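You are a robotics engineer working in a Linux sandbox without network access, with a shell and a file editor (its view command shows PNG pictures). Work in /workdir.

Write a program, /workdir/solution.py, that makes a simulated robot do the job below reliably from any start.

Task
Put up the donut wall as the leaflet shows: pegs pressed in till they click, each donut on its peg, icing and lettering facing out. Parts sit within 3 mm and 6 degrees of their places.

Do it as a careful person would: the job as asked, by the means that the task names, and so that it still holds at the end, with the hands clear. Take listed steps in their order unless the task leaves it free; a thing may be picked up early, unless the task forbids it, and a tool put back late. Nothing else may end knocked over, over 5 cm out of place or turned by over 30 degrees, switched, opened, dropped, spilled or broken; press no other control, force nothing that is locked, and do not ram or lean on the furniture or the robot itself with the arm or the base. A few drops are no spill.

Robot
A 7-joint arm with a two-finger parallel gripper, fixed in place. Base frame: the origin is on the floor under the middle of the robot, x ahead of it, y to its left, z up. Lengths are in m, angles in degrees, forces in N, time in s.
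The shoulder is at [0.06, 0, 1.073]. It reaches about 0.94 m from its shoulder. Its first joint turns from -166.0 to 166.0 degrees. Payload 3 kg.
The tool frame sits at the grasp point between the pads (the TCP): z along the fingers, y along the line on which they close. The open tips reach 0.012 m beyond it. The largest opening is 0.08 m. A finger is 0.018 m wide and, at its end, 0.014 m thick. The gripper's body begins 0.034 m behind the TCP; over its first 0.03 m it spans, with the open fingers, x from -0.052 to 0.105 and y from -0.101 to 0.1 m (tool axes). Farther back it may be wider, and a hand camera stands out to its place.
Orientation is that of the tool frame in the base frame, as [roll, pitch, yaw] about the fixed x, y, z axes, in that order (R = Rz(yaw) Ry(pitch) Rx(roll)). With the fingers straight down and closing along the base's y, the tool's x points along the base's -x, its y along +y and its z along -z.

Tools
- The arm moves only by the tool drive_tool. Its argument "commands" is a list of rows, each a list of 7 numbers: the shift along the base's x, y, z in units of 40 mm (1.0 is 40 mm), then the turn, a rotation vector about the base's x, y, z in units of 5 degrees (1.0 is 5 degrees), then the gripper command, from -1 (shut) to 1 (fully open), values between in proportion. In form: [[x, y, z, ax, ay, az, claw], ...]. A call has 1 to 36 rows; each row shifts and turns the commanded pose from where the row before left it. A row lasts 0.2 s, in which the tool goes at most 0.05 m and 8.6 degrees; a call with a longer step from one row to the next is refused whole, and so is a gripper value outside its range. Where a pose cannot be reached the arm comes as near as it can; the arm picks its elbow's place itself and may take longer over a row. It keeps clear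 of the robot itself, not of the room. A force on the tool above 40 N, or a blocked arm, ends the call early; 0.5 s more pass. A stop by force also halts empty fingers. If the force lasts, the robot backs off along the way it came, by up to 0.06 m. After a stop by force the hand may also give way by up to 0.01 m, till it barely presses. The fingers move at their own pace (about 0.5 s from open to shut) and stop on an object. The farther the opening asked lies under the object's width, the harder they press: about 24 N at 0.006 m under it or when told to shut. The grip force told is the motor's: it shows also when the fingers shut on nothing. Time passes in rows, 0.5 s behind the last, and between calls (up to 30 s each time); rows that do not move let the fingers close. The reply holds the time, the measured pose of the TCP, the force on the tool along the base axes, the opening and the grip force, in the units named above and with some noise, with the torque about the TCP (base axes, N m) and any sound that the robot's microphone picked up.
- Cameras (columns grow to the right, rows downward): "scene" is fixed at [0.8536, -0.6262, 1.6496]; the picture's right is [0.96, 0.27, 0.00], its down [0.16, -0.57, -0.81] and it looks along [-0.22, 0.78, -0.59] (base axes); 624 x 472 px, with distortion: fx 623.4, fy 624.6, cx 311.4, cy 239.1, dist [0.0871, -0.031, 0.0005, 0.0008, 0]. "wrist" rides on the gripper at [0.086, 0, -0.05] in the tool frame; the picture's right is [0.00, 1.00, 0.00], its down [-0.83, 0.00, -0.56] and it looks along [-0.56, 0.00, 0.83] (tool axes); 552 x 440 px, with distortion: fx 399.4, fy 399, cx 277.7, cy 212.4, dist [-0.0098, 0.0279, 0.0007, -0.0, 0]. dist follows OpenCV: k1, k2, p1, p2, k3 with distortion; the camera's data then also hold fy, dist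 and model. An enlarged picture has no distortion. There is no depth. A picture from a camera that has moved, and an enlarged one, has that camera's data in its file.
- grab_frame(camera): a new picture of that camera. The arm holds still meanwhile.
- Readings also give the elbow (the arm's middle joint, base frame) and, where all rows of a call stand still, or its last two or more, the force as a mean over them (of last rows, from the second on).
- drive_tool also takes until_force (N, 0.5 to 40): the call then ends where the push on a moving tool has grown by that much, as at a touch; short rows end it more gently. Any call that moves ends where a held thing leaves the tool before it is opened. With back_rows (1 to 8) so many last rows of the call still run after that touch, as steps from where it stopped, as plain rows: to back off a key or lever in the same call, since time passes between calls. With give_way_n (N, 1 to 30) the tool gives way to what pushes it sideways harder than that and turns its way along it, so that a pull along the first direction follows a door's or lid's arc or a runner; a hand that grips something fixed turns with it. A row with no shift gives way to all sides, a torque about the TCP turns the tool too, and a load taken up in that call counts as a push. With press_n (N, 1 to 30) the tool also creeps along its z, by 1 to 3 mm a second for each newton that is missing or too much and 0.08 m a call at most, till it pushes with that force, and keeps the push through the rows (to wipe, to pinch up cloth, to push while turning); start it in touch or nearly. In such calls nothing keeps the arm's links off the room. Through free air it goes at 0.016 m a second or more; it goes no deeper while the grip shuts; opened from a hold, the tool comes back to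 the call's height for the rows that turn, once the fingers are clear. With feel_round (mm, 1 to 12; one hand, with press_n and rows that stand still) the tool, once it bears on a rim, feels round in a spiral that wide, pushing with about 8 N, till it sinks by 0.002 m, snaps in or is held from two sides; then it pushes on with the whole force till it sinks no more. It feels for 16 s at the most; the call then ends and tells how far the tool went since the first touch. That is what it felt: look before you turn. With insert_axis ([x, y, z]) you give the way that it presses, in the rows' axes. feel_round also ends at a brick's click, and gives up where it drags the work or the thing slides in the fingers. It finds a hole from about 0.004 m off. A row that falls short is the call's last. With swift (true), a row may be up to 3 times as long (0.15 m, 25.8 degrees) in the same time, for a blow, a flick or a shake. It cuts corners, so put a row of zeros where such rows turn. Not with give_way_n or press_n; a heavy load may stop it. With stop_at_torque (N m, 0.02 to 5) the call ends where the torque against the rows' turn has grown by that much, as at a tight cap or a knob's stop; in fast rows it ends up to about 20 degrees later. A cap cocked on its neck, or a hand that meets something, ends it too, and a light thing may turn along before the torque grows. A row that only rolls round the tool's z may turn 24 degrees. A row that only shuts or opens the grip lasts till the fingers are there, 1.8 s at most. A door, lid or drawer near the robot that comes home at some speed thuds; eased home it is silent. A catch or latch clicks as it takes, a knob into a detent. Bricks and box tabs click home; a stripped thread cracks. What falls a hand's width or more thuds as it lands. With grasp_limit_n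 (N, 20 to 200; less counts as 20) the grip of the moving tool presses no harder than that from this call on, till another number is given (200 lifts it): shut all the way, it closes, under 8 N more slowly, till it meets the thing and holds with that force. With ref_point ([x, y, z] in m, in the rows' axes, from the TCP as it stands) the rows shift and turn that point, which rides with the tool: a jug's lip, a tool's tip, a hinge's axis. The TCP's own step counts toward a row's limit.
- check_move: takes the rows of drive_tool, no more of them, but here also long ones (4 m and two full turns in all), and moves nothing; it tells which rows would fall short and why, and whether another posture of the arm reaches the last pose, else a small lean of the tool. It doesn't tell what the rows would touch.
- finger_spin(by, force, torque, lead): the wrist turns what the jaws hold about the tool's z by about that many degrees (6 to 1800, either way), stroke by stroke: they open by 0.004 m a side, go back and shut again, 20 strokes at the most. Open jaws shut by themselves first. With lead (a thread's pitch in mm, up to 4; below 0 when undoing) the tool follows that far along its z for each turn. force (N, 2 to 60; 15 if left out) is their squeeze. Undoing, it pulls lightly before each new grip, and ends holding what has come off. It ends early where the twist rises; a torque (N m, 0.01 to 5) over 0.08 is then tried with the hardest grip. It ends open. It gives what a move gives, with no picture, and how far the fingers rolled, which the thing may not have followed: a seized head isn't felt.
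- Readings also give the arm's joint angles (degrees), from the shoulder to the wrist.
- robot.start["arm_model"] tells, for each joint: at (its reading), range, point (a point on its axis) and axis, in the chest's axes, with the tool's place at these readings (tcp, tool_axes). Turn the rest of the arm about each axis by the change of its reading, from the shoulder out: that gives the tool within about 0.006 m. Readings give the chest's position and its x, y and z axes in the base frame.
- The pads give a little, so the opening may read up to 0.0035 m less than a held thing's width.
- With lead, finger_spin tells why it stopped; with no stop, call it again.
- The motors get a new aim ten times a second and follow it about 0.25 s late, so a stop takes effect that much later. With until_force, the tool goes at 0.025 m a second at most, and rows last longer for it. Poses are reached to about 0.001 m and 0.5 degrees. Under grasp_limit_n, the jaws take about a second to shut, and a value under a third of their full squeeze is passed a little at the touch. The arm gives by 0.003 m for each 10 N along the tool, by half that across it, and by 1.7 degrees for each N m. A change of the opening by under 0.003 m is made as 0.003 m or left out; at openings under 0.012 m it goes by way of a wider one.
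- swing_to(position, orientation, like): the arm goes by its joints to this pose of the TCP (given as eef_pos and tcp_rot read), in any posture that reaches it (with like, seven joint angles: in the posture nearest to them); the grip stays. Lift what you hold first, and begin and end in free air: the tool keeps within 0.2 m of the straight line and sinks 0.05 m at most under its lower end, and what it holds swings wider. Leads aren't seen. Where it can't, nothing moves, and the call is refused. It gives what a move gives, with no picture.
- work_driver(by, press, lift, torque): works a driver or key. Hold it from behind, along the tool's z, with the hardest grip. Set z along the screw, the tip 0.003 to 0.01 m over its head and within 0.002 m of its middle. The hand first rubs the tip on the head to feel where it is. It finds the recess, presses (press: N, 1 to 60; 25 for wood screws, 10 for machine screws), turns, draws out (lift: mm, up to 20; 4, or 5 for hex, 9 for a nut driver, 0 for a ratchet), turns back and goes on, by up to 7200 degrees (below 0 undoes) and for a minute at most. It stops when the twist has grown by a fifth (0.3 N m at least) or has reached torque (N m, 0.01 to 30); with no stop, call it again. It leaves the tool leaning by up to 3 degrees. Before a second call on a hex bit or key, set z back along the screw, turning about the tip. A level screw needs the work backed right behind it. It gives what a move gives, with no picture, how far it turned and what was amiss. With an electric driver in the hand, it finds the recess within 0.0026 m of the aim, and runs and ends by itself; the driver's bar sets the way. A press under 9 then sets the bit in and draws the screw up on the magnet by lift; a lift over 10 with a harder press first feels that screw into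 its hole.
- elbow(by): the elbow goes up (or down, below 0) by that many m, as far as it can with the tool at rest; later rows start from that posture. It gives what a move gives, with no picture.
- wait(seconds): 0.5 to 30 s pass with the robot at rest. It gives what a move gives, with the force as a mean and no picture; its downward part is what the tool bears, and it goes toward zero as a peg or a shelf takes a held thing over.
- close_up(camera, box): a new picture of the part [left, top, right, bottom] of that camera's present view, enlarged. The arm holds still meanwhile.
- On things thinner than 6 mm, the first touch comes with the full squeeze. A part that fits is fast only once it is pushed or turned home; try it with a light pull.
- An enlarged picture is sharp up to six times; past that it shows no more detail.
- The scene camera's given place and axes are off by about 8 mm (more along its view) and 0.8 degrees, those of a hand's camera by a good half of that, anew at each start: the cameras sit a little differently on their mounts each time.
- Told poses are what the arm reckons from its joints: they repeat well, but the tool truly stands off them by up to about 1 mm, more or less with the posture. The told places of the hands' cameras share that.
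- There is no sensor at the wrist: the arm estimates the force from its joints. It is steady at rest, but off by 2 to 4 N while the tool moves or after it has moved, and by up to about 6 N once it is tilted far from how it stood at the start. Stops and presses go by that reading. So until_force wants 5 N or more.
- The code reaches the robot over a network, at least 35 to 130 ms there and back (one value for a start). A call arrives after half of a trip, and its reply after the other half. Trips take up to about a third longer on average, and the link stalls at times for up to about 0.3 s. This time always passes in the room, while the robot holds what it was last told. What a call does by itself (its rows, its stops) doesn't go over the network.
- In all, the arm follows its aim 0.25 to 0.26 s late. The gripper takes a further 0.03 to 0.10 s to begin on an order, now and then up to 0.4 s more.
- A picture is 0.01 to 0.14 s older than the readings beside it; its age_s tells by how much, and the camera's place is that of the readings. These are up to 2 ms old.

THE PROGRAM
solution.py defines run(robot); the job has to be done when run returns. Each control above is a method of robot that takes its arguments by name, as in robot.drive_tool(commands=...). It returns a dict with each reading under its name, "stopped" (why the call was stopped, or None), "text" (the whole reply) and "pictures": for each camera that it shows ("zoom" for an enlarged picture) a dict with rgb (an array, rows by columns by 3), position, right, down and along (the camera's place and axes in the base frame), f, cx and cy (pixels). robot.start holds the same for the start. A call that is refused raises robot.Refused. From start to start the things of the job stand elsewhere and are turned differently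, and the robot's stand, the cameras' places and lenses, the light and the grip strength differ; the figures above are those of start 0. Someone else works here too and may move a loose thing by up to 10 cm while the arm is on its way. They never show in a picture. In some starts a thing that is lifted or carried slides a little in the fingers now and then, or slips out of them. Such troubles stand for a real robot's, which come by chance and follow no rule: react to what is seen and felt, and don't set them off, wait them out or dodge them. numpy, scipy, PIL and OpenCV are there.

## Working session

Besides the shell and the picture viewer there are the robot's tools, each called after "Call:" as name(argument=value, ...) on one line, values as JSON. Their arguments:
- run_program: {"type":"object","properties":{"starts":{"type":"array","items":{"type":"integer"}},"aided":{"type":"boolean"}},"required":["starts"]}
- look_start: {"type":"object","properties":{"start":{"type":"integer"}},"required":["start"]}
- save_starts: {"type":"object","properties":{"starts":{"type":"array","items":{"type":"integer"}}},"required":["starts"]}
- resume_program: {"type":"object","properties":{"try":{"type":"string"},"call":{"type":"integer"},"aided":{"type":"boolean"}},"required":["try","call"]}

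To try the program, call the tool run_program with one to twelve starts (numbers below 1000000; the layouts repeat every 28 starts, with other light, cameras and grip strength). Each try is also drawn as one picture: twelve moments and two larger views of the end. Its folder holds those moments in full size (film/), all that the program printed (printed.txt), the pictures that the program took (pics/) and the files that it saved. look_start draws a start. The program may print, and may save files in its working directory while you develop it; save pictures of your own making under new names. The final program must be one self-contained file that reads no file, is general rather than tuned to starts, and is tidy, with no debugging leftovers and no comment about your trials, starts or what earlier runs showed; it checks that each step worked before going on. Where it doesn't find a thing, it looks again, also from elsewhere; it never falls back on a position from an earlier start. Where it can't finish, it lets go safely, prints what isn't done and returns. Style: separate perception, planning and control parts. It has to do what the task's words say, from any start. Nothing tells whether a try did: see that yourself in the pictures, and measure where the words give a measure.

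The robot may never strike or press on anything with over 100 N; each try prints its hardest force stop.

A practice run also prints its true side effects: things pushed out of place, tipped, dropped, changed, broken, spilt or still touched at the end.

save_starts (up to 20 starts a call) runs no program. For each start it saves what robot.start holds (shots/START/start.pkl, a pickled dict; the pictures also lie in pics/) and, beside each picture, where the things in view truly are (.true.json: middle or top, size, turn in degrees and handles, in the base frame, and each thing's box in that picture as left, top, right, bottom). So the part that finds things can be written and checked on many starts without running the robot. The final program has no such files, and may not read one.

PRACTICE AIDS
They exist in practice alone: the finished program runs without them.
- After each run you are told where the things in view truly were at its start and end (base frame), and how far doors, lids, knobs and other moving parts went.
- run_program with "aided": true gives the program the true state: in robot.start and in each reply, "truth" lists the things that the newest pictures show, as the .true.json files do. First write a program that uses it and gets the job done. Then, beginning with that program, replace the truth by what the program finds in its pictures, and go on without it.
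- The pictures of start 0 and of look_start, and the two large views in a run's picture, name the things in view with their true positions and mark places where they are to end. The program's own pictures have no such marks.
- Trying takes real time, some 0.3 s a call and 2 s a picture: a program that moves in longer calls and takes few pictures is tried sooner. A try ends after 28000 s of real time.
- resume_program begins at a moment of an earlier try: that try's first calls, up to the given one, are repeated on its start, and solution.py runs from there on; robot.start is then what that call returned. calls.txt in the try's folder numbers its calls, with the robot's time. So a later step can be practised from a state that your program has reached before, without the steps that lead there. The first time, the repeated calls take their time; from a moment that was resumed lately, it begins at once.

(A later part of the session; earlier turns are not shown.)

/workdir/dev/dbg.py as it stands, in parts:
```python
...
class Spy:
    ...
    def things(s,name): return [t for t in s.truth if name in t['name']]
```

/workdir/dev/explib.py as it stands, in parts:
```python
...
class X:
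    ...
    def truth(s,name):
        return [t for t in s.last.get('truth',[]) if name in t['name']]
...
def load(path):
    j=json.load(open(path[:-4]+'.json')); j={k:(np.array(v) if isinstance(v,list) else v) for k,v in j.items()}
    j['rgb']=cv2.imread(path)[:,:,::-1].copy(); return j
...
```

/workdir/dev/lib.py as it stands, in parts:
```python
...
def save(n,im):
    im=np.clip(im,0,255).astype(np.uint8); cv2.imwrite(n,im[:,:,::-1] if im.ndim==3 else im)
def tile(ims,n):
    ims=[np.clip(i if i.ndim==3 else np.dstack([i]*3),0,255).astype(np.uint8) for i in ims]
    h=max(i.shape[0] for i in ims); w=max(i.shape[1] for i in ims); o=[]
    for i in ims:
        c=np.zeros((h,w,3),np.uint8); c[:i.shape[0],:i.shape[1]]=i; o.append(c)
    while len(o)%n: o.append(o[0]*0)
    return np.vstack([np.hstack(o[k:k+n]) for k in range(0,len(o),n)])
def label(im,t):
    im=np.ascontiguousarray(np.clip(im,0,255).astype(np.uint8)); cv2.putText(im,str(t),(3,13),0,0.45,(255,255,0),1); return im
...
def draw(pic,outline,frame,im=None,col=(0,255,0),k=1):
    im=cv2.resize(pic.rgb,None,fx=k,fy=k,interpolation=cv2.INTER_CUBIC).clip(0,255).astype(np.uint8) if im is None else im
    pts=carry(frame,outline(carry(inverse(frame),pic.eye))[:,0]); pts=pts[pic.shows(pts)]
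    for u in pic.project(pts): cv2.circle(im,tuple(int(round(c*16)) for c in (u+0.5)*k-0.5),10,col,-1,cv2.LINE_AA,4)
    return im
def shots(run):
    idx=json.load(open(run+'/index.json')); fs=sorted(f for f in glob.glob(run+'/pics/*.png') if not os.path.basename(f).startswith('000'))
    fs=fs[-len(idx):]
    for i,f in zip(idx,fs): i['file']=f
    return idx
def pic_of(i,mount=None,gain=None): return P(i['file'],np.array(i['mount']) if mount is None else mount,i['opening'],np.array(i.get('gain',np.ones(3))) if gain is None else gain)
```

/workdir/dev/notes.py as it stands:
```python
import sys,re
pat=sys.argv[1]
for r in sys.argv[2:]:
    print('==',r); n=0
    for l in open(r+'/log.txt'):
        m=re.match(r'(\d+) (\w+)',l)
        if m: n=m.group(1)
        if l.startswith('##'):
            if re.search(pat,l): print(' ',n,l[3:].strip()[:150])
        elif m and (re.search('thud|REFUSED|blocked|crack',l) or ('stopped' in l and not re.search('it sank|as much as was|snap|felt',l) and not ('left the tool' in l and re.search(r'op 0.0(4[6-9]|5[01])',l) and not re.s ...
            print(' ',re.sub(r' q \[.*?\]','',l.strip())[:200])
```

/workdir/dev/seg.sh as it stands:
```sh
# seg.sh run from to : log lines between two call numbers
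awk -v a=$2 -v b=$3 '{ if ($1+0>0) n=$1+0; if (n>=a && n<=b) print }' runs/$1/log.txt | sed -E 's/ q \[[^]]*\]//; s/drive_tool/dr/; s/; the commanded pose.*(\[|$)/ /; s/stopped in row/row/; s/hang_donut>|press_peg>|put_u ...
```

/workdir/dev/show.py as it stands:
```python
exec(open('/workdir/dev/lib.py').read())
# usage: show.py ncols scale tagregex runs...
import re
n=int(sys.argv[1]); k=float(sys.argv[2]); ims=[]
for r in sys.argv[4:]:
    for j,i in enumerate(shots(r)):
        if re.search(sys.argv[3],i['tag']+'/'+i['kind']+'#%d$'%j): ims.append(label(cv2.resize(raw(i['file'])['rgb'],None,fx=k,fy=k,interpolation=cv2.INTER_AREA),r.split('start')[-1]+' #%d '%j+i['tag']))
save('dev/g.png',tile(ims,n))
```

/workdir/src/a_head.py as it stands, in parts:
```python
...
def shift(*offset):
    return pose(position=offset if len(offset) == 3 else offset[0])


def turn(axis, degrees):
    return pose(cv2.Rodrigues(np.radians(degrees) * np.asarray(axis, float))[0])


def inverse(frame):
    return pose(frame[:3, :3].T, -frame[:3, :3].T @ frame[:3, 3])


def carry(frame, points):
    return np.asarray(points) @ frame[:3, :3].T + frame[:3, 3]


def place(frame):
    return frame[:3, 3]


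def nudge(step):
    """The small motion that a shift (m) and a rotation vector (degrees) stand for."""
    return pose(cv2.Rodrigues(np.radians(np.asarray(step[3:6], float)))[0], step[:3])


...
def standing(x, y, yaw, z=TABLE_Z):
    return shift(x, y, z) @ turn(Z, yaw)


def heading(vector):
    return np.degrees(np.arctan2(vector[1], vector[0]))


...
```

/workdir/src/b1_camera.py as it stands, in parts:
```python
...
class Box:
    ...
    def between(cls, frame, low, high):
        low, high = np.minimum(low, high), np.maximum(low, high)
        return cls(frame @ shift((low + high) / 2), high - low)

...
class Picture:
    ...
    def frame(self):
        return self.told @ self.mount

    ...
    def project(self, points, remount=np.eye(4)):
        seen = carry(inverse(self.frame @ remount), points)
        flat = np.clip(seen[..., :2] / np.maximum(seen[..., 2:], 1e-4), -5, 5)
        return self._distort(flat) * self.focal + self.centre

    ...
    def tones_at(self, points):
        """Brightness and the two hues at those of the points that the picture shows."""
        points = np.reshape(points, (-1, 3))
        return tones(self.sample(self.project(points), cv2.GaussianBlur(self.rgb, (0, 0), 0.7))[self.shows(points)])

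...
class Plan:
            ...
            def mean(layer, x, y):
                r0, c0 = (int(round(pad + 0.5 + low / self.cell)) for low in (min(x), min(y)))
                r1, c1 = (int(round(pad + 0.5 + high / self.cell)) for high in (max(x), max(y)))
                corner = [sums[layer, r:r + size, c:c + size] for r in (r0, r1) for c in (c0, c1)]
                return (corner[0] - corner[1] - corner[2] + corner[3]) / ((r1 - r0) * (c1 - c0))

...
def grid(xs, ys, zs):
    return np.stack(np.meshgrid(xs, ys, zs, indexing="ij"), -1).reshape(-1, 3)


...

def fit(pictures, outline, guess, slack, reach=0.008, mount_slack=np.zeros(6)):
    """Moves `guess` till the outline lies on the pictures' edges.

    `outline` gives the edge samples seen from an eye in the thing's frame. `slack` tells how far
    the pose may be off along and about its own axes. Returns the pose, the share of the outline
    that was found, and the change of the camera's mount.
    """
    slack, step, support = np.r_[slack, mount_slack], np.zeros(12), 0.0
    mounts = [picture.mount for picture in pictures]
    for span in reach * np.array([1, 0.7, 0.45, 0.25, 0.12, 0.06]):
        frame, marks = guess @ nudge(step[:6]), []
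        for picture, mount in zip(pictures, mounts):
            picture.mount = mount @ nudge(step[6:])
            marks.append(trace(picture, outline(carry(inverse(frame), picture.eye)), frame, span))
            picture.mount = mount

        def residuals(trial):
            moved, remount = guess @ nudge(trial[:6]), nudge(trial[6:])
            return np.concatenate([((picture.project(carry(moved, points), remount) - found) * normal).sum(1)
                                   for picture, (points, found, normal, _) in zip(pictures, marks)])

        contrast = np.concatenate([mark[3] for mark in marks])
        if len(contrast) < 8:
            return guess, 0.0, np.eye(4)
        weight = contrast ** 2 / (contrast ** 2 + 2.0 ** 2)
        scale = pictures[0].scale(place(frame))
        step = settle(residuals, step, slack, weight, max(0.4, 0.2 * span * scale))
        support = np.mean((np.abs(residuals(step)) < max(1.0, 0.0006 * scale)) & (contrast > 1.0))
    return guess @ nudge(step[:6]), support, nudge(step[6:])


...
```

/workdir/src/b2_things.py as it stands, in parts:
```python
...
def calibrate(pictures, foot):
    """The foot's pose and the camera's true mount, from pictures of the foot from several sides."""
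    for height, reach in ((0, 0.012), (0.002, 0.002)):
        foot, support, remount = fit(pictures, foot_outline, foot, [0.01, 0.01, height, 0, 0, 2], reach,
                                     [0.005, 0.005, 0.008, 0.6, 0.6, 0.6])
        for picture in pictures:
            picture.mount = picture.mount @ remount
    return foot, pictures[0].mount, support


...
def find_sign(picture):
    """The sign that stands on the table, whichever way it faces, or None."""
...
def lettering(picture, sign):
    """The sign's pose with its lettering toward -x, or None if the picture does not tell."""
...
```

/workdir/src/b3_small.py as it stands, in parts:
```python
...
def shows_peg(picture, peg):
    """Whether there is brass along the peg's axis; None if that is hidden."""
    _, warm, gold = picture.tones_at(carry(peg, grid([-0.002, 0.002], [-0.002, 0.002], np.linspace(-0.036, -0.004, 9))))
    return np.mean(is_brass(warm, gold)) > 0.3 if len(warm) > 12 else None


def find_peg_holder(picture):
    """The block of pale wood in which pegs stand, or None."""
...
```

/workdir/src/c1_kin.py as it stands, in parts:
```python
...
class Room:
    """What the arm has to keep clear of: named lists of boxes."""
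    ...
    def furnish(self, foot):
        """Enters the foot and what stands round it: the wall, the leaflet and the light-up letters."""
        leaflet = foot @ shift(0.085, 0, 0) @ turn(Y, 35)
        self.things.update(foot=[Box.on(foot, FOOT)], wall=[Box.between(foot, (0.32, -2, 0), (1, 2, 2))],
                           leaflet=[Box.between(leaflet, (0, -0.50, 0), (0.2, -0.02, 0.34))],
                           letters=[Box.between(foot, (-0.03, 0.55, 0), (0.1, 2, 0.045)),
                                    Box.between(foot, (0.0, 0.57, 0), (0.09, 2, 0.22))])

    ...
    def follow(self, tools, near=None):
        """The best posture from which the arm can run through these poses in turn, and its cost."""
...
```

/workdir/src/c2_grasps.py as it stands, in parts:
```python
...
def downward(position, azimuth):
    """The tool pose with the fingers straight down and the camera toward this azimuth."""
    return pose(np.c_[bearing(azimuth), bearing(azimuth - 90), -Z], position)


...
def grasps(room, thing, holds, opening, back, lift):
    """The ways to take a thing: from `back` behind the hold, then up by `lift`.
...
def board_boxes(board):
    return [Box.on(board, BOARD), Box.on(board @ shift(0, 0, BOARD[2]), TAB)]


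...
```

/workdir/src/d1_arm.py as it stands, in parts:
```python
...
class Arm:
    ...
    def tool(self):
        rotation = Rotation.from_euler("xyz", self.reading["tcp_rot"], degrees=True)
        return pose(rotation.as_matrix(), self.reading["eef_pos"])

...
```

View /workdir/dev/g.png

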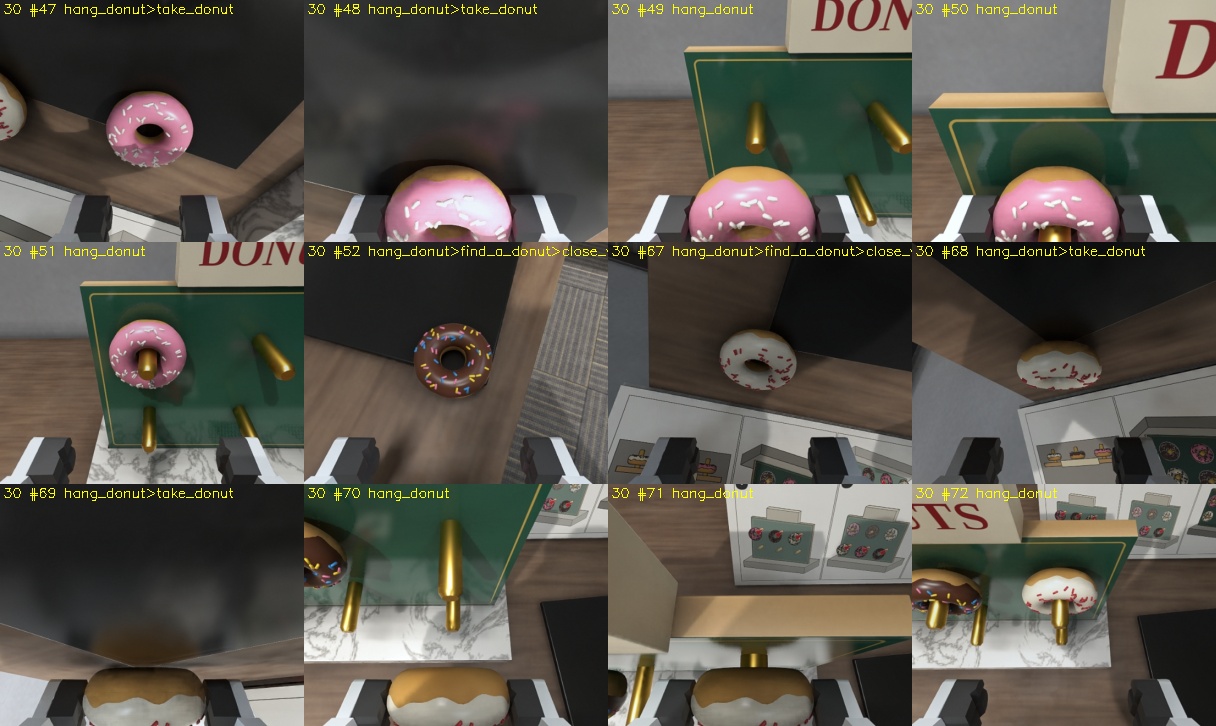

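```bash
cd /workdir && cat > dev/t25.py <<'E'
exec(open('/workdir/dev/lib.py').read())
ims=[]
for r in sorted(glob.glob('runs/019*')):
    I=shots(r)
    for j,i in enumerate(I):
        if 'find_the_pegs>close' in i['tag']:
            p=pic_of(i); h=find_peg_holder(p)
            if h is None: print(r,j,None); continue
            T=[np.array(t['centre']) for t in i['truth'] if 'donut peg' in t['name']]
            out=[]
            for s in PEG_SEATS:
                peg=h@shift(s); there=any(np.linalg.norm(t[:2]-place(peg)[:2])<0.01 and t[2]<0.8 for t in T)
                l,w,g=p.tones_at(carry(peg, grid([-0.002, 0.002], [-0.002, 0.002], np.linspace(-0.02, -0.002, 9))))
                f,sup,_=fit([p],peg_outline,peg,[0.002,0.002,0,0.2,0.2,0],0.003)
                out.append('%s w%2.0f g%3.0f s%.2f'%('P' if there else '-',np.median(w),np.median(g),sup))
            l,w,g=p.tones_at(carry(h,grid(np.linspace(-.038,.038,12),np.linspace(-.06,.06,12),[0.016])))
            print(r[-2:],j,' | '.join(out),'wood %.0f %.0f'%(np.median(w),np.median(g)))
E
python dev/t25.py | head -30; python dev/show.py 3 0.7 '#(26|27|28)\b' runs/019_start35
```

```text
28 20 P w41 g 87 s0.46 | P w42 g 92 s0.46 | P w36 g 78 s0.72 | P w38 g 79 s0.48 | P w37 g 76 s0.46 | P w21 g 64 s0.58 wood 17 14
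29 18 P w39 g 88 s0.46 | P w36 g 87 s0.50 | P w31 g 86 s0.58 | P w34 g 83 s0.80 | P w32 g 82 s0.62 | P w26 g 68 s0.76 wood 17 16
30 18 P w40 g 79 s0.48 | P w40 g 81 s0.52 | P w33 g 74 s0.50 | P w37 g 74 s0.50 | P w33 g 69 s0.50 | P w26 g 65 s0.82 wood 17 13
31 18 P w37 g 81 s0.56 | P w38 g 86 s0.54 | P w35 g 83 s0.66 | P w38 g 83 s0.48 | P w35 g 77 s0.48 | P w24 g 66 s0.60 wood 16 11
32 18 P w40 g 86 s0.72 | P w40 g 84 s0.58 | P w33 g 77 s0.74 | P w37 g 77 s0.58 | P w36 g 77 s0.74 | P w26 g 65 s0.78 wood 16 12
33 18 P w37 g 80 s0.56 | P w38 g 79 s0.60 | P w30 g 71 s0.86 | P w37 g 83 s0.60 | P w39 g 85 s0.70 | P w33 g 76 s0.64 wood 18 16
34 24 P w39 g 77 s0.48 | P w41 g 87 s0.54 | P w31 g 73 s0.76 | P w38 g 74 s0.52 | P w38 g 76 s0.64 | P w22 g 64 s0.88 wood 17 14
35 18 P w39 g 82 s0.44 | P w38 g 79 s0.46 | P w34 g 75 s0.46 | P w35 g 74 s0.44 | P w33 g 70 s0.42 | P w26 g 65 s0.46 wood 17 14
35 28 P w36 g 69 s0.44 | - w16 g 14 s0.12 | - w15 g 12 s0.10 | P w39 g 75 s0.46 | P w39 g 80 s0.46 | P w39 g 77 s0.48 wood 17 13
35 30 P w37 g 74 s0.44 | - w16 g 14 s0.10 | - w15 g 12 s0.14 | P w38 g 75 s0.46 | P w39 g 75 s0.44 | P w37 g 77 s0.46 wood 17 13
35 32 P w36 g 74 s0.44 | - w16 g 14 s0.10 | - w15 g 12 s0.12 | P w38 g 75 s0.44 | P w39 g 77 s0.44 | P w38 g 77 s0.46 wood 17 13
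35 34 P w38 g 79 s0.48 | - w18 g 14 s0.10 | - w15 g 12 s0.10 | P w36 g 76 s0.46 | P w35 g 78 s0.46 | P w32 g 66 s0.50 wood 17 14
35 36 P w36 g 77 s0.48 | - w18 g 14 s0.18 | - w15 g 12 s0.20 | P w37 g 80 s0.46 | P w37 g 78 s0.46 | P w32 g 66 s0.54 wood 17 14
```

View /workdir/dev/g.png

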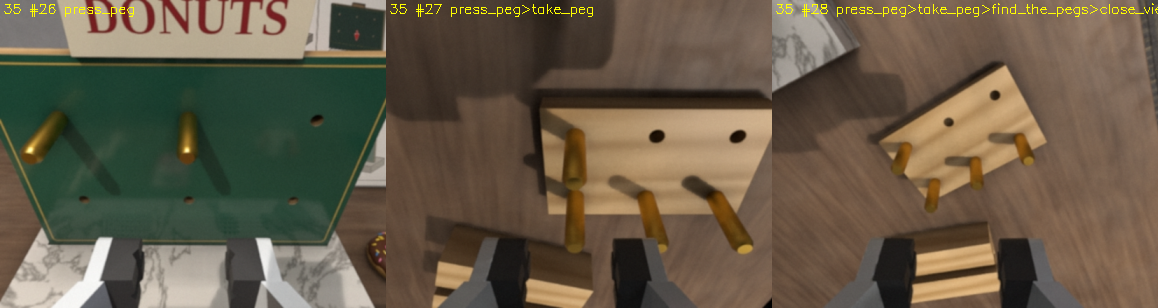

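```bash
cd /workdir && cat > dev/t26.py <<'E'
exec(open('/workdir/dev/lib.py').read())
ims=[]
I=shots('runs/019_start35')
p=pic_of(I[28]); h=find_peg_holder(p); print([shows_peg(p,h@shift(s)) for s in PEG_SEATS])
for j in (27,29,31):
    p=pic_of(I[j]); seats=[h@shift(s) for s in PEG_SEATS]; g=min(seats,key=lambda s:np.linalg.norm((place(s)-place(p.tool))[:2]))
    f,sup,_=fit([p],peg_outline,g,[0.005,0.005,0,0.2,0.2,0],0.006); print(j,sup,place(f)-place(g),shows_peg(p,f))
    ims.append(draw(p,peg_outline,f,k=2)[250:700,350:750])
save('dev/a.png',tile(ims,3))
E
python dev/t26.py
```

```text
[np.True_, np.False_, np.False_, np.True_, np.True_, np.True_]
27 0.48 [ 0.0009 -0.      0.    ] True
29 0.16 [0.0006 0.0015 0.    ] False
31 0.14 [-0.0007  0.0011  0.    ] False
```

View /workdir/dev/a.png

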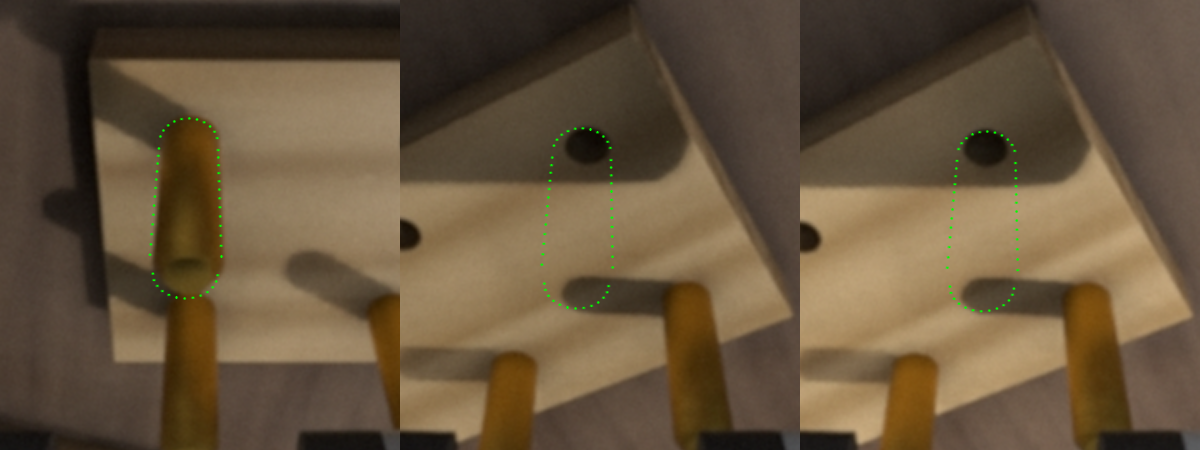

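```bash
cd /workdir && python - <<'E'
s=open('src/b1_camera.py').read()
s=s.replace('''def fit(pictures, outline, guess, slack, reach=0.008, mount_slack=np.zeros(6)):
    """Moves `guess` till the outline lies on the pictures' edges.

    `outline` gives the edge samples seen from an eye in the thing's frame. `slack` tells how far
    the pose may be off along and about its own axes. Returns the pose, the share of the outline
    that was found, and the change of the camera's mount.
    """
    slack, step, support = np.r_[slack, mount_slack], np.zeros(12), 0.0
''','''def fit(pictures, outline, guess, slack, reach=0.008, swell=0.0, mount_slack=np.zeros(6)):
    """Moves `guess` till the outline lies on the pictures' edges.

    `outline` gives the edge samples seen from an eye in the thing's frame. `slack` tells how far
    the pose may be off along and about its own axes, and `swell` by how many pixels blur may make
    the thing look larger or smaller. Returns the pose, the share of the outline that was found,
    and the change of the camera's mount.
    """
    slack, step, support = np.r_[slack, mount_slack, swell], np.zeros(13), 0.0
''')
s=s.replace("picture.mount = mount @ nudge(step[6:])","picture.mount = mount @ nudge(step[6:12])")
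s=s.replace('''nudge(trial[:6]), nudge(trial[6:])
            return np.concatenate([((picture.project(carry(moved, points), remount) - found) * normal).sum(1)
                                   for picture, (points, found, normal, _) in zip(pictures, marks)])''','''nudge(trial[:6]), nudge(trial[6:12])
            return trial[12] + np.concatenate([((picture.project(carry(moved, points), remount) - found) * normal).sum(1)
                                               for picture, (points, found, normal, _) in zip(pictures, marks)])''')
s=s.replace("return guess @ nudge(step[:6]), support, nudge(step[6:])","return guess @ nudge(step[:6]), support, nudge(step[6:12])")
open('src/b1_camera.py','w').write(s)
s=open('src/b2_things.py').read()
s=s.replace("                                     [0.005, 0.005, 0.008, 0.6, 0.6, 0.6])","                                     mount_slack=[0.005, 0.005, 0.008, 0.6, 0.6, 0.6])")
open('src/b2_things.py','w').write(s)
E
cat > dev/t27.py <<'E'
exec(open('/workdir/dev/lib.py').read())
for sw in (0,1.0):
  E=[];S=[]
  for r in sorted(glob.glob('runs/019*')):
    I=shots(r); e=[]
    for j,i in enumerate(I):
        if i['tag']=='press_peg>take_peg' and i['opening']>0.02:
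            p=pic_of(i); T=[np.array(t['centre']) for t in i['truth'] if 'donut peg' in t['name'] and t['centre'][2]<0.8]
            t=min(T,key=lambda t:np.linalg.norm(t[:2]-place(p.tool)[:2]))
            if np.linalg.norm(t[:2]-place(p.tool)[:2])>0.01: continue
            g=shift(*place(p.tool)[:2],TABLE_Z+PEG_TOP)
            f,sup,_=fit([p],peg_outline,g,[0.005,0.005,0,0.2,0.2,0],0.006,sw)
            e.append((p.tool[:3,:3].T@np.r_[place(f)[:2]-t[:2],0])[:2]*1000); S.append(sup)
    if e: print(sw,r[-2:],len(e),np.mean(e,0).round(2),np.std(e,0).round(2)); E+=e
  print(sw,'all',np.mean(E,0),np.std(E,0),np.percentile(S,[0,10,50]))
E
python dev/t27.py
```

```text
0 28 6 [-0.06 -0.48] [0.9  0.83]
0 29 6 [0.58 0.57] [1.31 0.79]
0 30 6 [-0.88 -0.2 ] [0.69 0.67]
0 31 6 [-0.61 -0.02] [0.62 0.44]
0 32 6 [-0.09 -0.08] [0.31 0.25]
0 33 6 [-0.33  0.01] [0.57 0.7 ]
0 34 6 [ 0.02 -0.39] [0.35 0.4 ]
0 35 3 [-0.12 -1.22] [0.62 0.65]
0 all [-0.1918 -0.1604] [0.8541 0.7455] [0.48 0.64 0.82]
1.0 28 6 [ 0.3  -0.68] [0.96 0.81]
1.0 29 6 [1.07 0.72] [1.29 0.62]
1.0 30 6 [-0.31 -0.19] [0.73 0.55]
1.0 31 6 [-0.49 -0.31] [0.56 0.43]
1.0 32 6 [ 0.09 -0.1 ] [0.4  0.24]
1.0 33 6 [-0.08  0.01] [0.48 0.74]
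1.0 34 6 [ 0.36 -0.55] [0.43 0.41]
1.0 35 3 [ 0.46 -0.7 ] [0.83 0.65]
1.0 all [ 0.1572 -0.1929] [0.8945 0.7223] [0.8   0.948 1.   ]
```

```bash
cd /workdir && sh dev/seg.sh 019_start36 28 60 190; python - <<'E'
import json
for x in json.load(open('runs/019_start36/index.json'))[-3:]: print(x['n'],[t for t in x['truth'] if 'board' in t['name'] or 'foot' in t['name']])
E
cat runs/019_start36/state.json; tail -c 1500 runs/019_start36/printed.txt
```

```text
28 swing_to  t 42 p [0.5581, 0.4364, 1.1027] F [-0.1, 0.6, -1.0] op 0.0800 g 0.1  
29 PIC #11 board>take_board>view
30 swing_to  t 45 p [0.6071, 0.5604, 0.9986] F [0.2, 1.4, -1.0] op 0.0800 g 0.1  
31 PIC #12 board>take_board
32 dr  t 46 p [0.6113, 0.559, 0.969] F [0.1, 0.3, -1.4] op 0.0499 g 0.1  
33 dr {'until_force': 9} t 48 p [0.6157, 0.5568, 0.9393] F [-0.1, -0.6, -0.5] op 0.0499 g 0.1  
34 dr  t 49 p [0.6156, 0.5569, 0.9396] F [-0.1, -0.6, -0.5] op 0.0499 g 0.0  
35 dr  t 50 p [0.6157, 0.557, 0.9396] F [-0.1, 0.1, -0.3] op 0.0121 g 31.4  
36 PIC #13 board>take_board
37 dr  t 52 p [0.6156, 0.5573, 0.9894] F [1.2, 0.0, -4.3] op 0.0121 g 31.4  
38 swing_to  t 54 p [0.6527, 0.2827, 1.0587] F [1.9, 1.1, -4.2] op 0.0121 g 31.2  
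39 swing_to  t 55 p [0.6065, 0.1434, 1.016] F [0.5, -0.4, -3.9] op 0.0121 g 30.9  
40 PIC #14 board
## foot refit 1.0 [-0.0011 -0.3309 -1.6082]
41 dr  t 56 p [0.6073, 0.1438, 0.986] F [-1.8, 0.5, -3.9] op 0.0121 g 30.5  
42 dr  t 57 p [0.6068, 0.1435, 0.9858] F [1.0, -0.3, -5.0] op 0.0121 g 31.6  
43 dr {'until_force': 14} t 59 p [0.6065, 0.1434, 0.971] F [-0.2, -2.2, 0.1] op 0.0121 g 30.8  
44 dr {'until_force': 14} t 61 p [0.6154, 0.1439, 0.9687] F [-1.5, 0.2, -4.2] op 0.0121 g 31.4  
45 dr {'until_force': 14} t 63 p [0.6211, 0.1441, 0.9681] F [0.4, -1.5, -1.6] op 0.0121 g 30.8  
46 dr {'until_force': 14} t 64 p [0.6212, 0.1433, 0.9641] F [0.2, -1.6, 0.7] op 0.0121 g 31.3  
47 dr {'until_force': 14} t 65 p [0.6209, 0.1528, 0.9636] F [-0.1, -1.3, -0.4] op 0.0121 g 31.5  
48 dr {'until_force': 14} t 68 p [0.6203, 0.1391, 0.954] F [1.0, -0.3, 0.5] op 0.0121 g 31.4  
49 dr {'until_force': 14} t 68 p [0.621, 0.1361, 0.952] F [-2.2, -4.8, 9.1] op 0.0121 g 30.9  
50 dr {'until_force': 8} t 70 p [0.6211, 0.1369, 0.952] F [0.2, -0.2, -2.0] op 0.0121 g 30.9 row 4: the force on the tool changed by as much as was aske 
## board miss [-0.8908  2.1685 12.4038]
## board(): the board did not go into the slot
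## FAIL Traceback (most recent call last):
  File "solution.py", line 1716, in run
    try: job.do()
         ~~~~~~^^
  File "solution.py", line 1673, in do
    self.attempt(step)
    ~~~~~~~~~~~~^^^^^^
  File "solution.py", line 1660, in attempt
    return step(*arguments)
  File "solution.py", line 1377, in board
    raise Trouble("the board did not go into the slot")
<run_path>.Trouble: the board did not go into the slot

31 [{'name': 'peg board', 'centre': [0.614, 0.56, 0.856], 'size': [0.26, 0.216, 0.012], 'yaw': -22.0, 'tilt': 90, 'foot_top_z': [0.748, 0.964]}, {'name': 'board holder', 'centre': [0.614, 0.56, 0.757], 'size': [0.08, 0.12, 0.035], 'yaw': -112.0, 'tilt': 0, 'foot_top_z': [0.74, 0.775]}]
36 [{'name': 'peg board', 'centre': [0.613, 0.559, 0.856], 'size': [0.26, 0.216, 0.012], 'yaw': -23.0, 'tilt': 90, 'foot_top_z': [0.748, 0.964]}, {'name': 'board holder', 'centre': [0.614, 0.56, 0.757], 'size': [0.08, 0.12, 0.035], 'yaw': -112.0, 'tilt': 0, 'foot_top_z': [0.74, 0.775]}]
40 [{'name': 'peg board', 'centre': [0.612, 0.141, 0.932], 'size': [0.26, 0.216, 0.012], 'yaw': -90.0, 'tilt': 93, 'foot_top_z': [0.815, 1.049]}, {'name': 'marble foot', 'centre': [0.625, 0.135, 0.756], 'size': [0.29, 0.14, 0.032], 'yaw': -90.0, 'tilt': 0, 'foot_top_z': [0.74, 0.772]}]
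{"foot": [[0.9999702229579338, 0.007717071819031393, 0.0, 0.624820809705736], [-0.007717071819031393, 0.9999702229579338, 0.0, 0.13530184241649218], [0.0, 0.0, 1.0, 0.74], [0.0, 0.0, 0.0, 1.0]]}FAIL Trouble('the board did not go into the slot')
```

```bash
cd /workdir && python dev/notes.py 'miss|refit' runs/019_start* | grep -v -e REFUSED -e drive_tool -e thud -e swing
```

```text
== runs/019_start28
  35 foot refit 1.0 [-0.3709 -0.851  -0.0923]
  44 board miss [ 0.0632 -0.718   1.5039]
  52 sign refit 0.8404255319148937 [0.321  0.2947 0.    ]
  64 sign miss [ 0.1273 -0.0401  0.1996]
== runs/019_start29
  33 foot refit 1.0 [-0.2572 -0.8169 -1.8928]
  42 board miss [ 0.9656 -0.8417  0.2015]
  49 sign refit 0.8297872340425532 [-0.8503 -0.0998  0.    ]
  60 sign miss [0.3088 0.1804 0.2   ]
== runs/019_start30
  36 foot refit 1.0 [-0.5141  1.0316 -0.1219]
  45 board miss [-1.0487  0.302   1.502 ]
  52 sign refit 1.0 [-0.118  -0.3437  0.    ]
  63 sign miss [0.2278 0.2786 0.0994]
== runs/019_start31
  34 foot refit 1.0 [-0.4635 -1.3643  0.0971]
  43 board miss [-0.2067 -0.569   0.5001]
  51 sign refit 0.9361702127659575 [-0.9605 -0.361   0.    ]
  63 sign miss [ 0.3652  0.7849 -0.3   ]
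== runs/019_start32
  33 foot refit 1.0 [-0.4828  0.7994  0.0501]
  42 board miss [-0.2792 -0.4921  0.9012]
  51 sign refit 1.0 [-0.048   0.2281  0.    ]
  63 sign miss [ 1.0907  0.0136 15.6353]
  64 sign miss after feel [-1.0529 -1.6812 -0.3391]
== runs/019_start33
  33 foot refit 1.0 [-0.1195 -0.2458 -0.021 ]
  42 board miss [ 0.4287 -1.8807  0.3103]
  50 sign refit 1.0 [-0.3574  0.4388  0.    ]
  62 sign miss [ 0.9054 -0.0803  0.1004]
== runs/019_start34
  46 foot refit 1.0 [ 0.2065 -0.1199 -0.7905]
  55 board miss [-0.2745  0.9824  0.7004]
  65 sign refit 1.0 [-0.7789  0.2047  0.    ]
  80 sign miss [-0.7136  0.649  15.3002]
  81 sign miss after feel [-1.6301  0.7319 -0.3974]
== runs/019_start35
  37 foot refit 1.0 [ 0.1924  0.3935 -0.4228]
  47 board miss [-0.4462  0.3886  0.4005]
  54 sign refit 0.8191489361702128 [ 0.6318 -0.1898  0.    ]
  66 sign miss [ 0.5111 -0.398  -0.3007]
== runs/019_start36
  40 foot refit 1.0 [-0.0011 -0.3309 -1.6082]
  50 board miss [-0.8908  2.1685 12.4038]
== runs/019_start37
  40 foot refit 1.0 [-0.3399 -0.0236 -0.0138]
  49 board miss [-0.022  -1.4802  0.5062]
```

```bash
cd /workdir && ls shots | tr '\n' ' '; ls shots/9 shots/9/pics; python dev/notes.py . runs/019_start37 | head -20; python - <<'E'
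import json
for k,x in enumerate(json.load(open('runs/019_start37/index.json'))): print(k,x['n'],x['tag'],[(t['centre'],t['yaw']) for t in x['truth'] if 'sign' in t['name']])
E
cat dev/t21.py
```

```text
0 1 10 11 12 13 14 15 16 17 18 19 2 20 21 22 23 24 25 26 27 3 4 5 6 7 8 9 shots/9:
pics
start.pkl

shots/9/pics:
000_scene.json
000_scene.png
000_scene.true.json
000_wrist.json
000_wrist.png
000_wrist.true.json
== runs/019_start37
  40 foot refit 1.0 [-0.3399 -0.0236 -0.0138]
  49 board miss [-0.022  -1.4802  0.5062]
  54 put_up_sign(): the sign is out of reach
  56 put_up_sign(): the sign is out of reach
  58 put_up_sign(): the sign is out of reach
  60 put_up_sign(): the sign is out of reach
  62 put_up_sign(): the sign is out of reach
  64 put_up_sign(): the sign is out of reach
  64 FAIL Traceback (most recent call last):
0 3 find_the_foot>view [([0.525, 0.76, 0.761], -48.0)]
1 5 find_the_board>survey>view [([0.525, 0.76, 0.761], -48.0)]
2 7 calibrate_camera [([0.525, 0.76, 0.761], -48.0)]
3 9 calibrate_camera [([0.525, 0.76, 0.761], -48.0)]
4 12 calibrate_camera [([0.525, 0.76, 0.761], -48.0)]
5 15 calibrate_camera [([0.525, 0.76, 0.761], -48.0)]
6 17 ready_sign>find_the_sign>survey>view [([0.525, 0.76, 0.761], -48.0)]
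7 19 ready_sign>find_the_sign>view [([0.525, 0.76, 0.761], -48.0)]
8 21 ready_sign>find_the_sign>view [([0.525, 0.76, 0.761], -48.0)]
9 23 ready_sign>find_the_sign>survey>view [([0.525, 0.76, 0.761], -48.0)]
10 25 ready_sign>find_the_sign>view [([0.525, 0.76, 0.761], -48.0)]
11 27 ready_sign>find_the_sign>view [([0.525, 0.76, 0.761], -48.0)]
12 29 put_up_board>take_board>view [([0.525, 0.76, 0.761], -48.0)]
13 31 put_up_board>take_board [([0.525, 0.76, 0.761], -48.0)]
14 36 put_up_board>take_board [([0.525, 0.76, 0.761], -48.0)]
15 40 put_up_board [([0.525, 0.76, 0.761], -48.0)]
16 54 put_up_sign>find_the_sign>view [([0.525, 0.76, 0.761], -48.0)]
17 56 put_up_sign>find_the_sign>view [([0.525, 0.76, 0.761], -48.0)]
18 58 put_up_sign>find_the_sign>view [([0.525, 0.76, 0.761], -48.0)]
19 60 put_up_sign>find_the_sign>view [([0.525, 0.76, 0.761], -48.0)]
20 62 put_up_sign>find_the_sign>view [([0.525, 0.76, 0.761], -48.0)]
21 64 put_up_sign>find_the_sign>view [([0.525, 0.76, 0.761], -48.0)]
exec(open('/workdir/dev/lib.py').read())
foot=np.array(json.load(open('runs/016_start12/state.json'))['foot'])
room=Room(); room.furnish(foot); seat=foot@shift(SLOT_X,0,FOOT[2]-SLOT[2])
room.things['board']=board_boxes(seat)+[Box.on(seat@shift(0,0,BOARD[2]),SIGN)]
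room.things['unseen']=[Box.between(np.eye(4), (-2, -2, 0), (2, 2, TABLE_Z + 0.022))]
room.things['hung']=[peg_box(on_wall(seat,i,PEG_BODY)) for i in range(6)]+[b for i in range(5) for b in donut_boxes(on_wall(seat,i,DONUT_STANDOFF))]
q=np.radians([46, 26, -19, 126, 17, 30, -61]); load=donut_boxes(shift(0,0,0.004))
hold=upright_hold(DONUT_HOLDS[0][1])
for idx in range(6):
    before,home=(on_wall(seat,idx,o,0.001)@hold for o in (0.085,DONUT_STANDOFF))
    o=room.choose([Option(0,[before,home])],q); g=o.joints
    print(idx,np.degrees(g).round(),room.gap(np.array([q,g]),0.05,load), arm_gaps(g[None],room.boxes()))
    for s in range(3):
        t=time.time(); r=room.route(q,g,(0.05,load,None),0.035,np.random.default_rng(s)); print("   ",r and (len(r),round(sum(joint_distance(a,b) for a,b in zip([q]+r,r))/joint_distance(q,g),2)),round(time.time()-t,1))
```

```bash
cd /workdir && cat > dev/t28.py <<'E'
exec(open('/workdir/dev/lib.py').read())
I=shots('runs/019_start37'); ims=[]
for j in (6,7,8,10,11,16):
    p=pic_of(I[j]); s=find_sign(p); print(j,None if s is None else (place(s),heading(s[:,0]),lettering(p,s) is not None))
    ims.append(label(cv2.resize(p.rgb if s is None else draw(p,sign_outline,s),None,fx=.7,fy=.7),j))
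save('dev/a.png',tile(ims,3))
foot=np.array(json.load(open('runs/019_start37/state.json'))['foot'])
room=Room(); room.furnish(foot); room.things['unseen']=[]
sign=standing(0.525,0.76,42); room.things['sign']=[Box.on(sign,SIGN)]
print(carry(inverse(foot),place(sign)),heading(foot[:,0]))
for nm,b in (('before',board_boxes(standing(*[t for t in I[1]['truth'] if t['name']=='peg board'][0]['centre'][:2],[t for t in I[1]['truth'] if t['name']=='peg board'][0]['yaw']+90,0.748))),('after',board_boxes(foot@shift(SLOT_X,0,0.008)))):
    room.things['board']=b
    G=grasps(room,sign,SIGN_FETCHES,0.075,0.06,0.05); ok=[g for g in G if room.follow(g.tools)[0] is not None]
    print(nm,len(G),len(ok),[round(g.cost,1) for g in ok])
E
python dev/t28.py
```

```text
6 (array([0.5259, 0.7596, 0.74  ]), np.float64(41.838408254262816), True)
7 None
8 None
10 None
11 (array([0.5256, 0.7591, 0.74  ]), np.float64(41.84065196743704), True)
16 (array([0.5257, 0.7594, 0.74  ]), np.float64(41.932111834874405), True)
[0.1332 0.1822 0.    ] 44.89605343426993
before 290 0 []
after 275 0 []
```

View /workdir/dev/a.png

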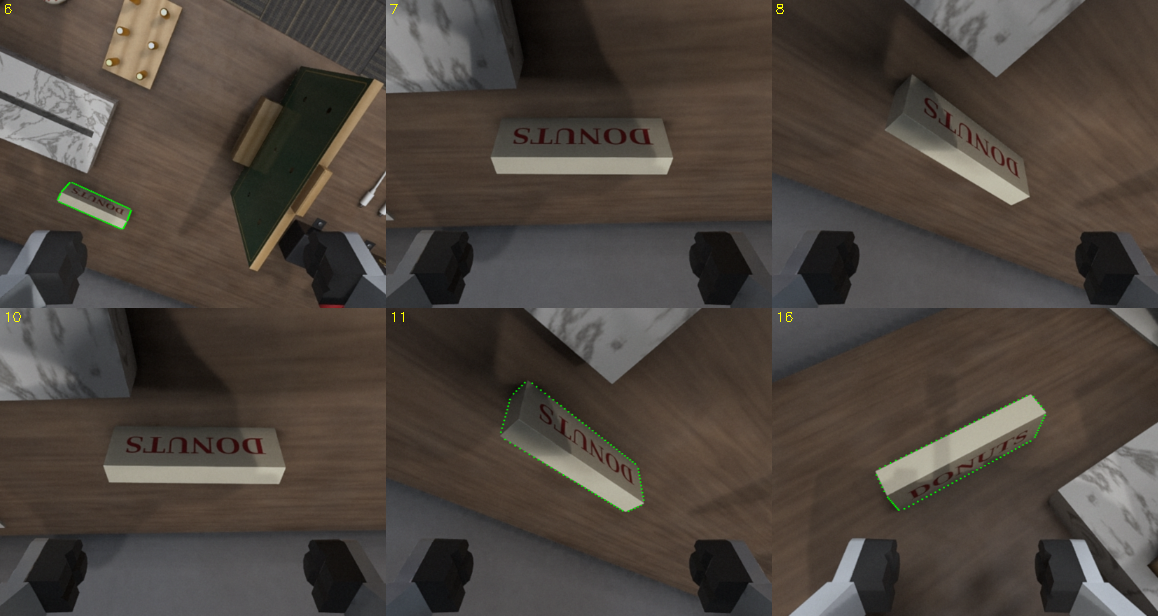

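```bash
cd /workdir && cat > dev/t29.py <<'E'
exec(open('/workdir/dev/lib.py').read())
def layout(n):
    T=json.load(open('shots/%d/pics/000_scene.true.json'%n)); T=T['things'] if isinstance(T,dict) else T
    W=json.load(open('shots/%d/pics/000_wrist.true.json'%n)); W=W['things'] if isinstance(W,dict) else W
    T=T+W
    for r in glob.glob('runs/01[45]_start%d/truth.json'%n): T=T+json.load(open(r))['things']
    for r in glob.glob('runs/01[4-9]_start%d/index.json'%(n+28))+glob.glob('runs/01[45]_start%d/index.json'%n):
        for i in json.load(open(r))[:8]: T=T+i['truth']
    return T
if __name__=='__main__':
  for n in range(28):
    T=layout(n); g=lambda s:next((t for t in T if t['name']==s),None)
    f=g('marble foot'); s=g('donut sign'); st=pickle.load(open('shots/%d/start.pkl'%n,'rb'))
    if f is None or s is None: print(n,f,s); continue
    foot=standing(*f['centre'][:2],f['yaw']+90)
    if foot[:2,0]@place(foot)[:2]<0: foot=foot@turn(Z,180)
    d=np.array(s['centre'])-SHOULDER
    D=[np.linalg.norm((t['centre']-SHOULDER)[:2]) for t in T if 'ring' in t['name']]
    print(n,st['chest position'][2],'foot %.2f %4.0f'%(np.linalg.norm((place(foot)-SHOULDER)[:2]),heading(foot[:,0])),'sign r %.3f'%np.linalg.norm(d[:2]),'broadside %3.0f'%((s['yaw']+90-heading(d)+90)%180-90),carry(inverse(foot),s['centre'])[:2].round(2),'donut max %.3f'%max(D))
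E
python dev/t29.py
```

```text
0 1.073 foot 0.73   45 sign r 0.587 broadside -81 [-0.16  0.14] donut max 0.852
1 1.0731 foot 0.74   45 sign r 0.547 broadside -79 [-0.19  0.07] donut max 0.848
2 1.073 foot 0.68   45 sign r 0.710 broadside -24 [-0.05  0.3 ] donut max 0.792
3 1.073 foot 0.62   45 sign r 0.422 broadside  15 [-0.18  0.09] donut max 0.848
4 1.073 foot 0.74   45 sign r 0.792 broadside -21 [0.03 0.28] donut max 0.884
5 1.073 foot 0.63   45 sign r 0.741 broadside -50 [0.05 0.27] donut max 0.787
6 1.0731 foot 0.63   45 sign r 0.767 broadside  57 [0.09 0.23] donut max 0.710
7 1.0728 foot 0.78   45 sign r 0.607 broadside -81 [-0.18  0.12] donut max 0.874
8 1.0729 foot 0.58    0 sign r 0.772 broadside -84 [0.08 0.29] donut max 0.655
9 1.0731 foot 0.73   45 sign r 0.891 broadside -17 [0.13 0.18] donut max 0.692
10 1.0729 foot 0.59   45 sign r 0.761 broadside   3 [-0.08  0.49] donut max 0.659
11 1.0731 foot 0.73   45 sign r 0.808 broadside  63 [-0.06  0.47] donut max 0.810
12 1.0728 foot 0.59   45 sign r 0.769 broadside -45 [0.13 0.21] donut max 0.687
13 1.0728 foot 0.74   45 sign r 0.752 broadside  83 [0.01 0.2 ] donut max 0.798
14 1.073 foot 0.69   45 sign r 0.895 broadside  16 [0.2  0.05] donut max 0.743
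15 1.0729 foot 0.69   45 sign r 0.790 broadside  36 [-0.14  0.5 ] donut max 0.721
16 1.0729 foot 0.54   45 sign r 0.376 broadside -17 [-0.16  0.11] donut max 0.695
17 1.0729 foot 0.72   45 sign r 0.684 broadside  34 [-0.    0.29] donut max 0.837
18 1.0729 foot 0.68   45 sign r 0.565 broadside  12 [-0.12 -0.11] donut max 0.821
19 1.0729 foot 0.68   45 sign r 0.859 broadside  11 [0.17 0.08] donut max 0.702
20 1.0731 foot 0.68   45 sign r 0.836 broadside -66 [0.15 0.12] donut max 0.729
21 1.0732 foot 0.73   45 sign r 0.598 broadside  36 [-0.17  0.17] donut max 0.830
22 None {'name': 'donut sign', 'centre': [0.879, 0.068, 0.761], 'size': [0.13, 0.02, 0.042], 'yaw': 150.0, 'tilt': 0, 'foot_top_z': [0.74, 0.782], 'box': [303, 194, 350, 216]}
23 None {'name': 'donut sign', 'centre': [0.563, 0.454, 0.761], 'size': [0.13, 0.02, 0.042], 'yaw': 134.0, 'tilt': 0, 'foot_top_z': [0.74, 0.782], 'box': [323, 248, 364, 293]}
24 None {'name': 'donut sign', 'centre': [0.342, 0.576, 0.761], 'size': [0.13, 0.02, 0.042], 'yaw': -90.0, 'tilt': 0, 'foot_top_z': [0.74, 0.782], 'box': [267, 219, 300, 261]}
25 1.0728 foot 0.68   45 sign r 0.865 broadside -45 [0.16 0.22] donut max 0.846
26 None {'name': 'donut sign', 'centre': [0.384, 0.752, 0.761], 'size': [0.13, 0.02, 0.042], 'yaw': 32.0, 'tilt': 0, 'foot_top_z': [0.74, 0.782], 'box': [322, 187, 368, 208]}
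27 None {'name': 'donut sign', 'centre': [0.376, 0.465, 0.761], 'size': [0.13, 0.02, 0.042], 'yaw': 68.0, 'tilt': 0, 'foot_top_z': [0.74, 0.782], 'box': [225, 219, 263, 256]}
```

```bash
cd /workdir && cat > dev/t30.py <<'E'
__name__='x'
exec(open('/workdir/dev/t29.py').read())
def world(n):
    T=layout(n); g=lambda s:next((t for t in T if t['name']==s),None)
    f=g('marble foot'); s=g('donut sign'); b=g('peg board')
    foot=standing(*f['centre'][:2],f['yaw']+90)
    if foot[:2,0]@place(foot)[:2]<0: foot=foot@turn(Z,180)
    room=Room(); room.furnish(foot); room.things['unseen']=[Box.between(np.eye(4), (-2, -2, 0), (2, 2, TABLE_Z + 0.06))]
    sign=standing(*s['centre'][:2],s['yaw']+90); room.things['sign']=[Box.on(sign,SIGN)]
    room.things['board']=board_boxes(standing(*b['centre'][:2],b['yaw']+90,0.748))
    return room,foot,sign
if len(sys.argv)>1:
 for n in map(int,sys.argv[1:]):
  room,foot,sign=world(n); res=[]
  P_=list(itertools.product((0,0.02,-0.02,0.035,-0.035,0.05,-0.05),(0.03,0.037),(90,-90),(0,15,-15,30,-30,45,-45),(0,15,-15,30,40,50),(0,10,-10,20,-20,30,-30,38,-38)))
  holds=[(k,downward((0,o,h),sd+sk)@turn(Y,t)@turn(X,r)) for k,(o,h,sd,sk,t,r) in enumerate(P_)]
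  def span(tool):
      fl=place(tool)-0.207*tool[:3,2]-SHOULDER; a=fl@tool[:3,2]; return np.hypot(a,np.sqrt(fl@fl-a*a)-0.088)
  holds=[h for h in holds if span(sign@h[1])<0.7175]
  G=grasps(room,sign,[(0,h) for _,h in holds],0.07,0.05,0.05); idx={id(h):k for k,h in holds}
  for g in G:
      j,c=room.follow(g.tools)
      if j is not None:
          o,h,sd,sk,t,r=P_[idx[id(g.hold)]]; res.append((round(abs(sk)*0.7+abs(r)+abs(t)*0.3+abs(o)*200+g.cost*20),o,h,sd,sk,t,r,round(span(g.tools[1]),4),round(g.cost,2)))
  print(n,len(holds),len(G),len(res)); [print('  ',x) for x in sorted(res)[:7]]
E
time python dev/t30.py 9 14 19 25 20
```

```text
9 535 10 9
   (55, 0, 0.037, 90, -15, 30, -30, np.float64(0.7169), np.float64(0.27))
   (57, -0.035, 0.037, 90, -30, 40, -10, np.float64(0.7164), np.float64(0.36))
   (59, -0.02, 0.037, 90, -15, 30, -30, np.float64(0.7118), np.float64(0.27))
   (61, -0.05, 0.037, 90, -30, 40, -10, np.float64(0.7136), np.float64(0.4))
   (63, 0, 0.037, 90, -15, 40, -30, np.float64(0.7147), np.float64(0.51))
   (64, -0.05, 0.037, 90, -45, 40, 0, np.float64(0.7148), np.float64(0.5))
   (66, -0.035, 0.037, 90, -30, 30, -20, np.float64(0.7134), np.float64(0.45))
14 335 12 1
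   (69, -0.05, 0.037, 90, 30, 30, 20, np.float64(0.7146), np.float64(0.45))
19 2299 106 100
   (36, -0.02, 0.037, -90, 0, 0, -20, np.float64(0.7149), np.float64(0.6))
   (36, -0.02, 0.037, 90, 0, 0, 20, np.float64(0.7149), np.float64(0.6))
   (39, -0.035, 0.037, -90, 0, 0, -20, np.float64(0.7123), np.float64(0.6))
   (39, -0.035, 0.037, 90, 0, 0, 20, np.float64(0.7123), np.float64(0.6))
   (39, -0.02, 0.037, 90, 15, 30, 10, np.float64(0.7153), np.float64(0.26))
   (41, 0, 0.037, 90, 30, 40, 0, np.float64(0.7143), np.float64(0.38))
   (42, -0.05, 0.037, -90, 0, 0, -20, np.float64(0.7101), np.float64(0.6))
25 1897 518 493
   (13, -0.02, 0.037, 90, 0, 30, 0, np.float64(0.7141), 0)
   (16, -0.035, 0.037, 90, 0, 30, 0, np.float64(0.7049), 0)
   (18, -0.02, 0.037, -90, 0, -15, 10, np.float64(0.7164), 0)
   (19, -0.05, 0.03, 90, 0, 30, 0, np.float64(0.6972), 0)
   (19, -0.05, 0.037, 90, 0, 30, 0, np.float64(0.6958), 0)
   (20, -0.035, 0.03, 90, 0, 30, 0, np.float64(0.7063), np.float64(0.2))
   (20, -0.035, 0.037, 90, 0, 40, 0, np.float64(0.6949), np.float64(0.07))
20 3268 575 563
   (4, 0, 0.03, -90, 0, 15, 0, np.float64(0.7128), 0)
   (4, 0, 0.03, 90, 0, -15, 0, np.float64(0.7128), 0)
   (4, 0, 0.037, -90, 0, 15, 0, np.float64(0.7116), 0)
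   (4, 0, 0.037, 90, 0, -15, 0, np.float64(0.7116), 0)
   (8, 0.02, 0.03, -90, 0, 15, 0, np.float64(0.695), 0)
   (8, 0.02, 0.03, 90, 0, -15, 0, np.float64(0.695), 0)
   (8, 0.02, 0.037, -90, 0, 15, 0, np.float64(0.6938), 0)
real	0m9.597s
user	0m9.652s
sys	0m0.148s
```

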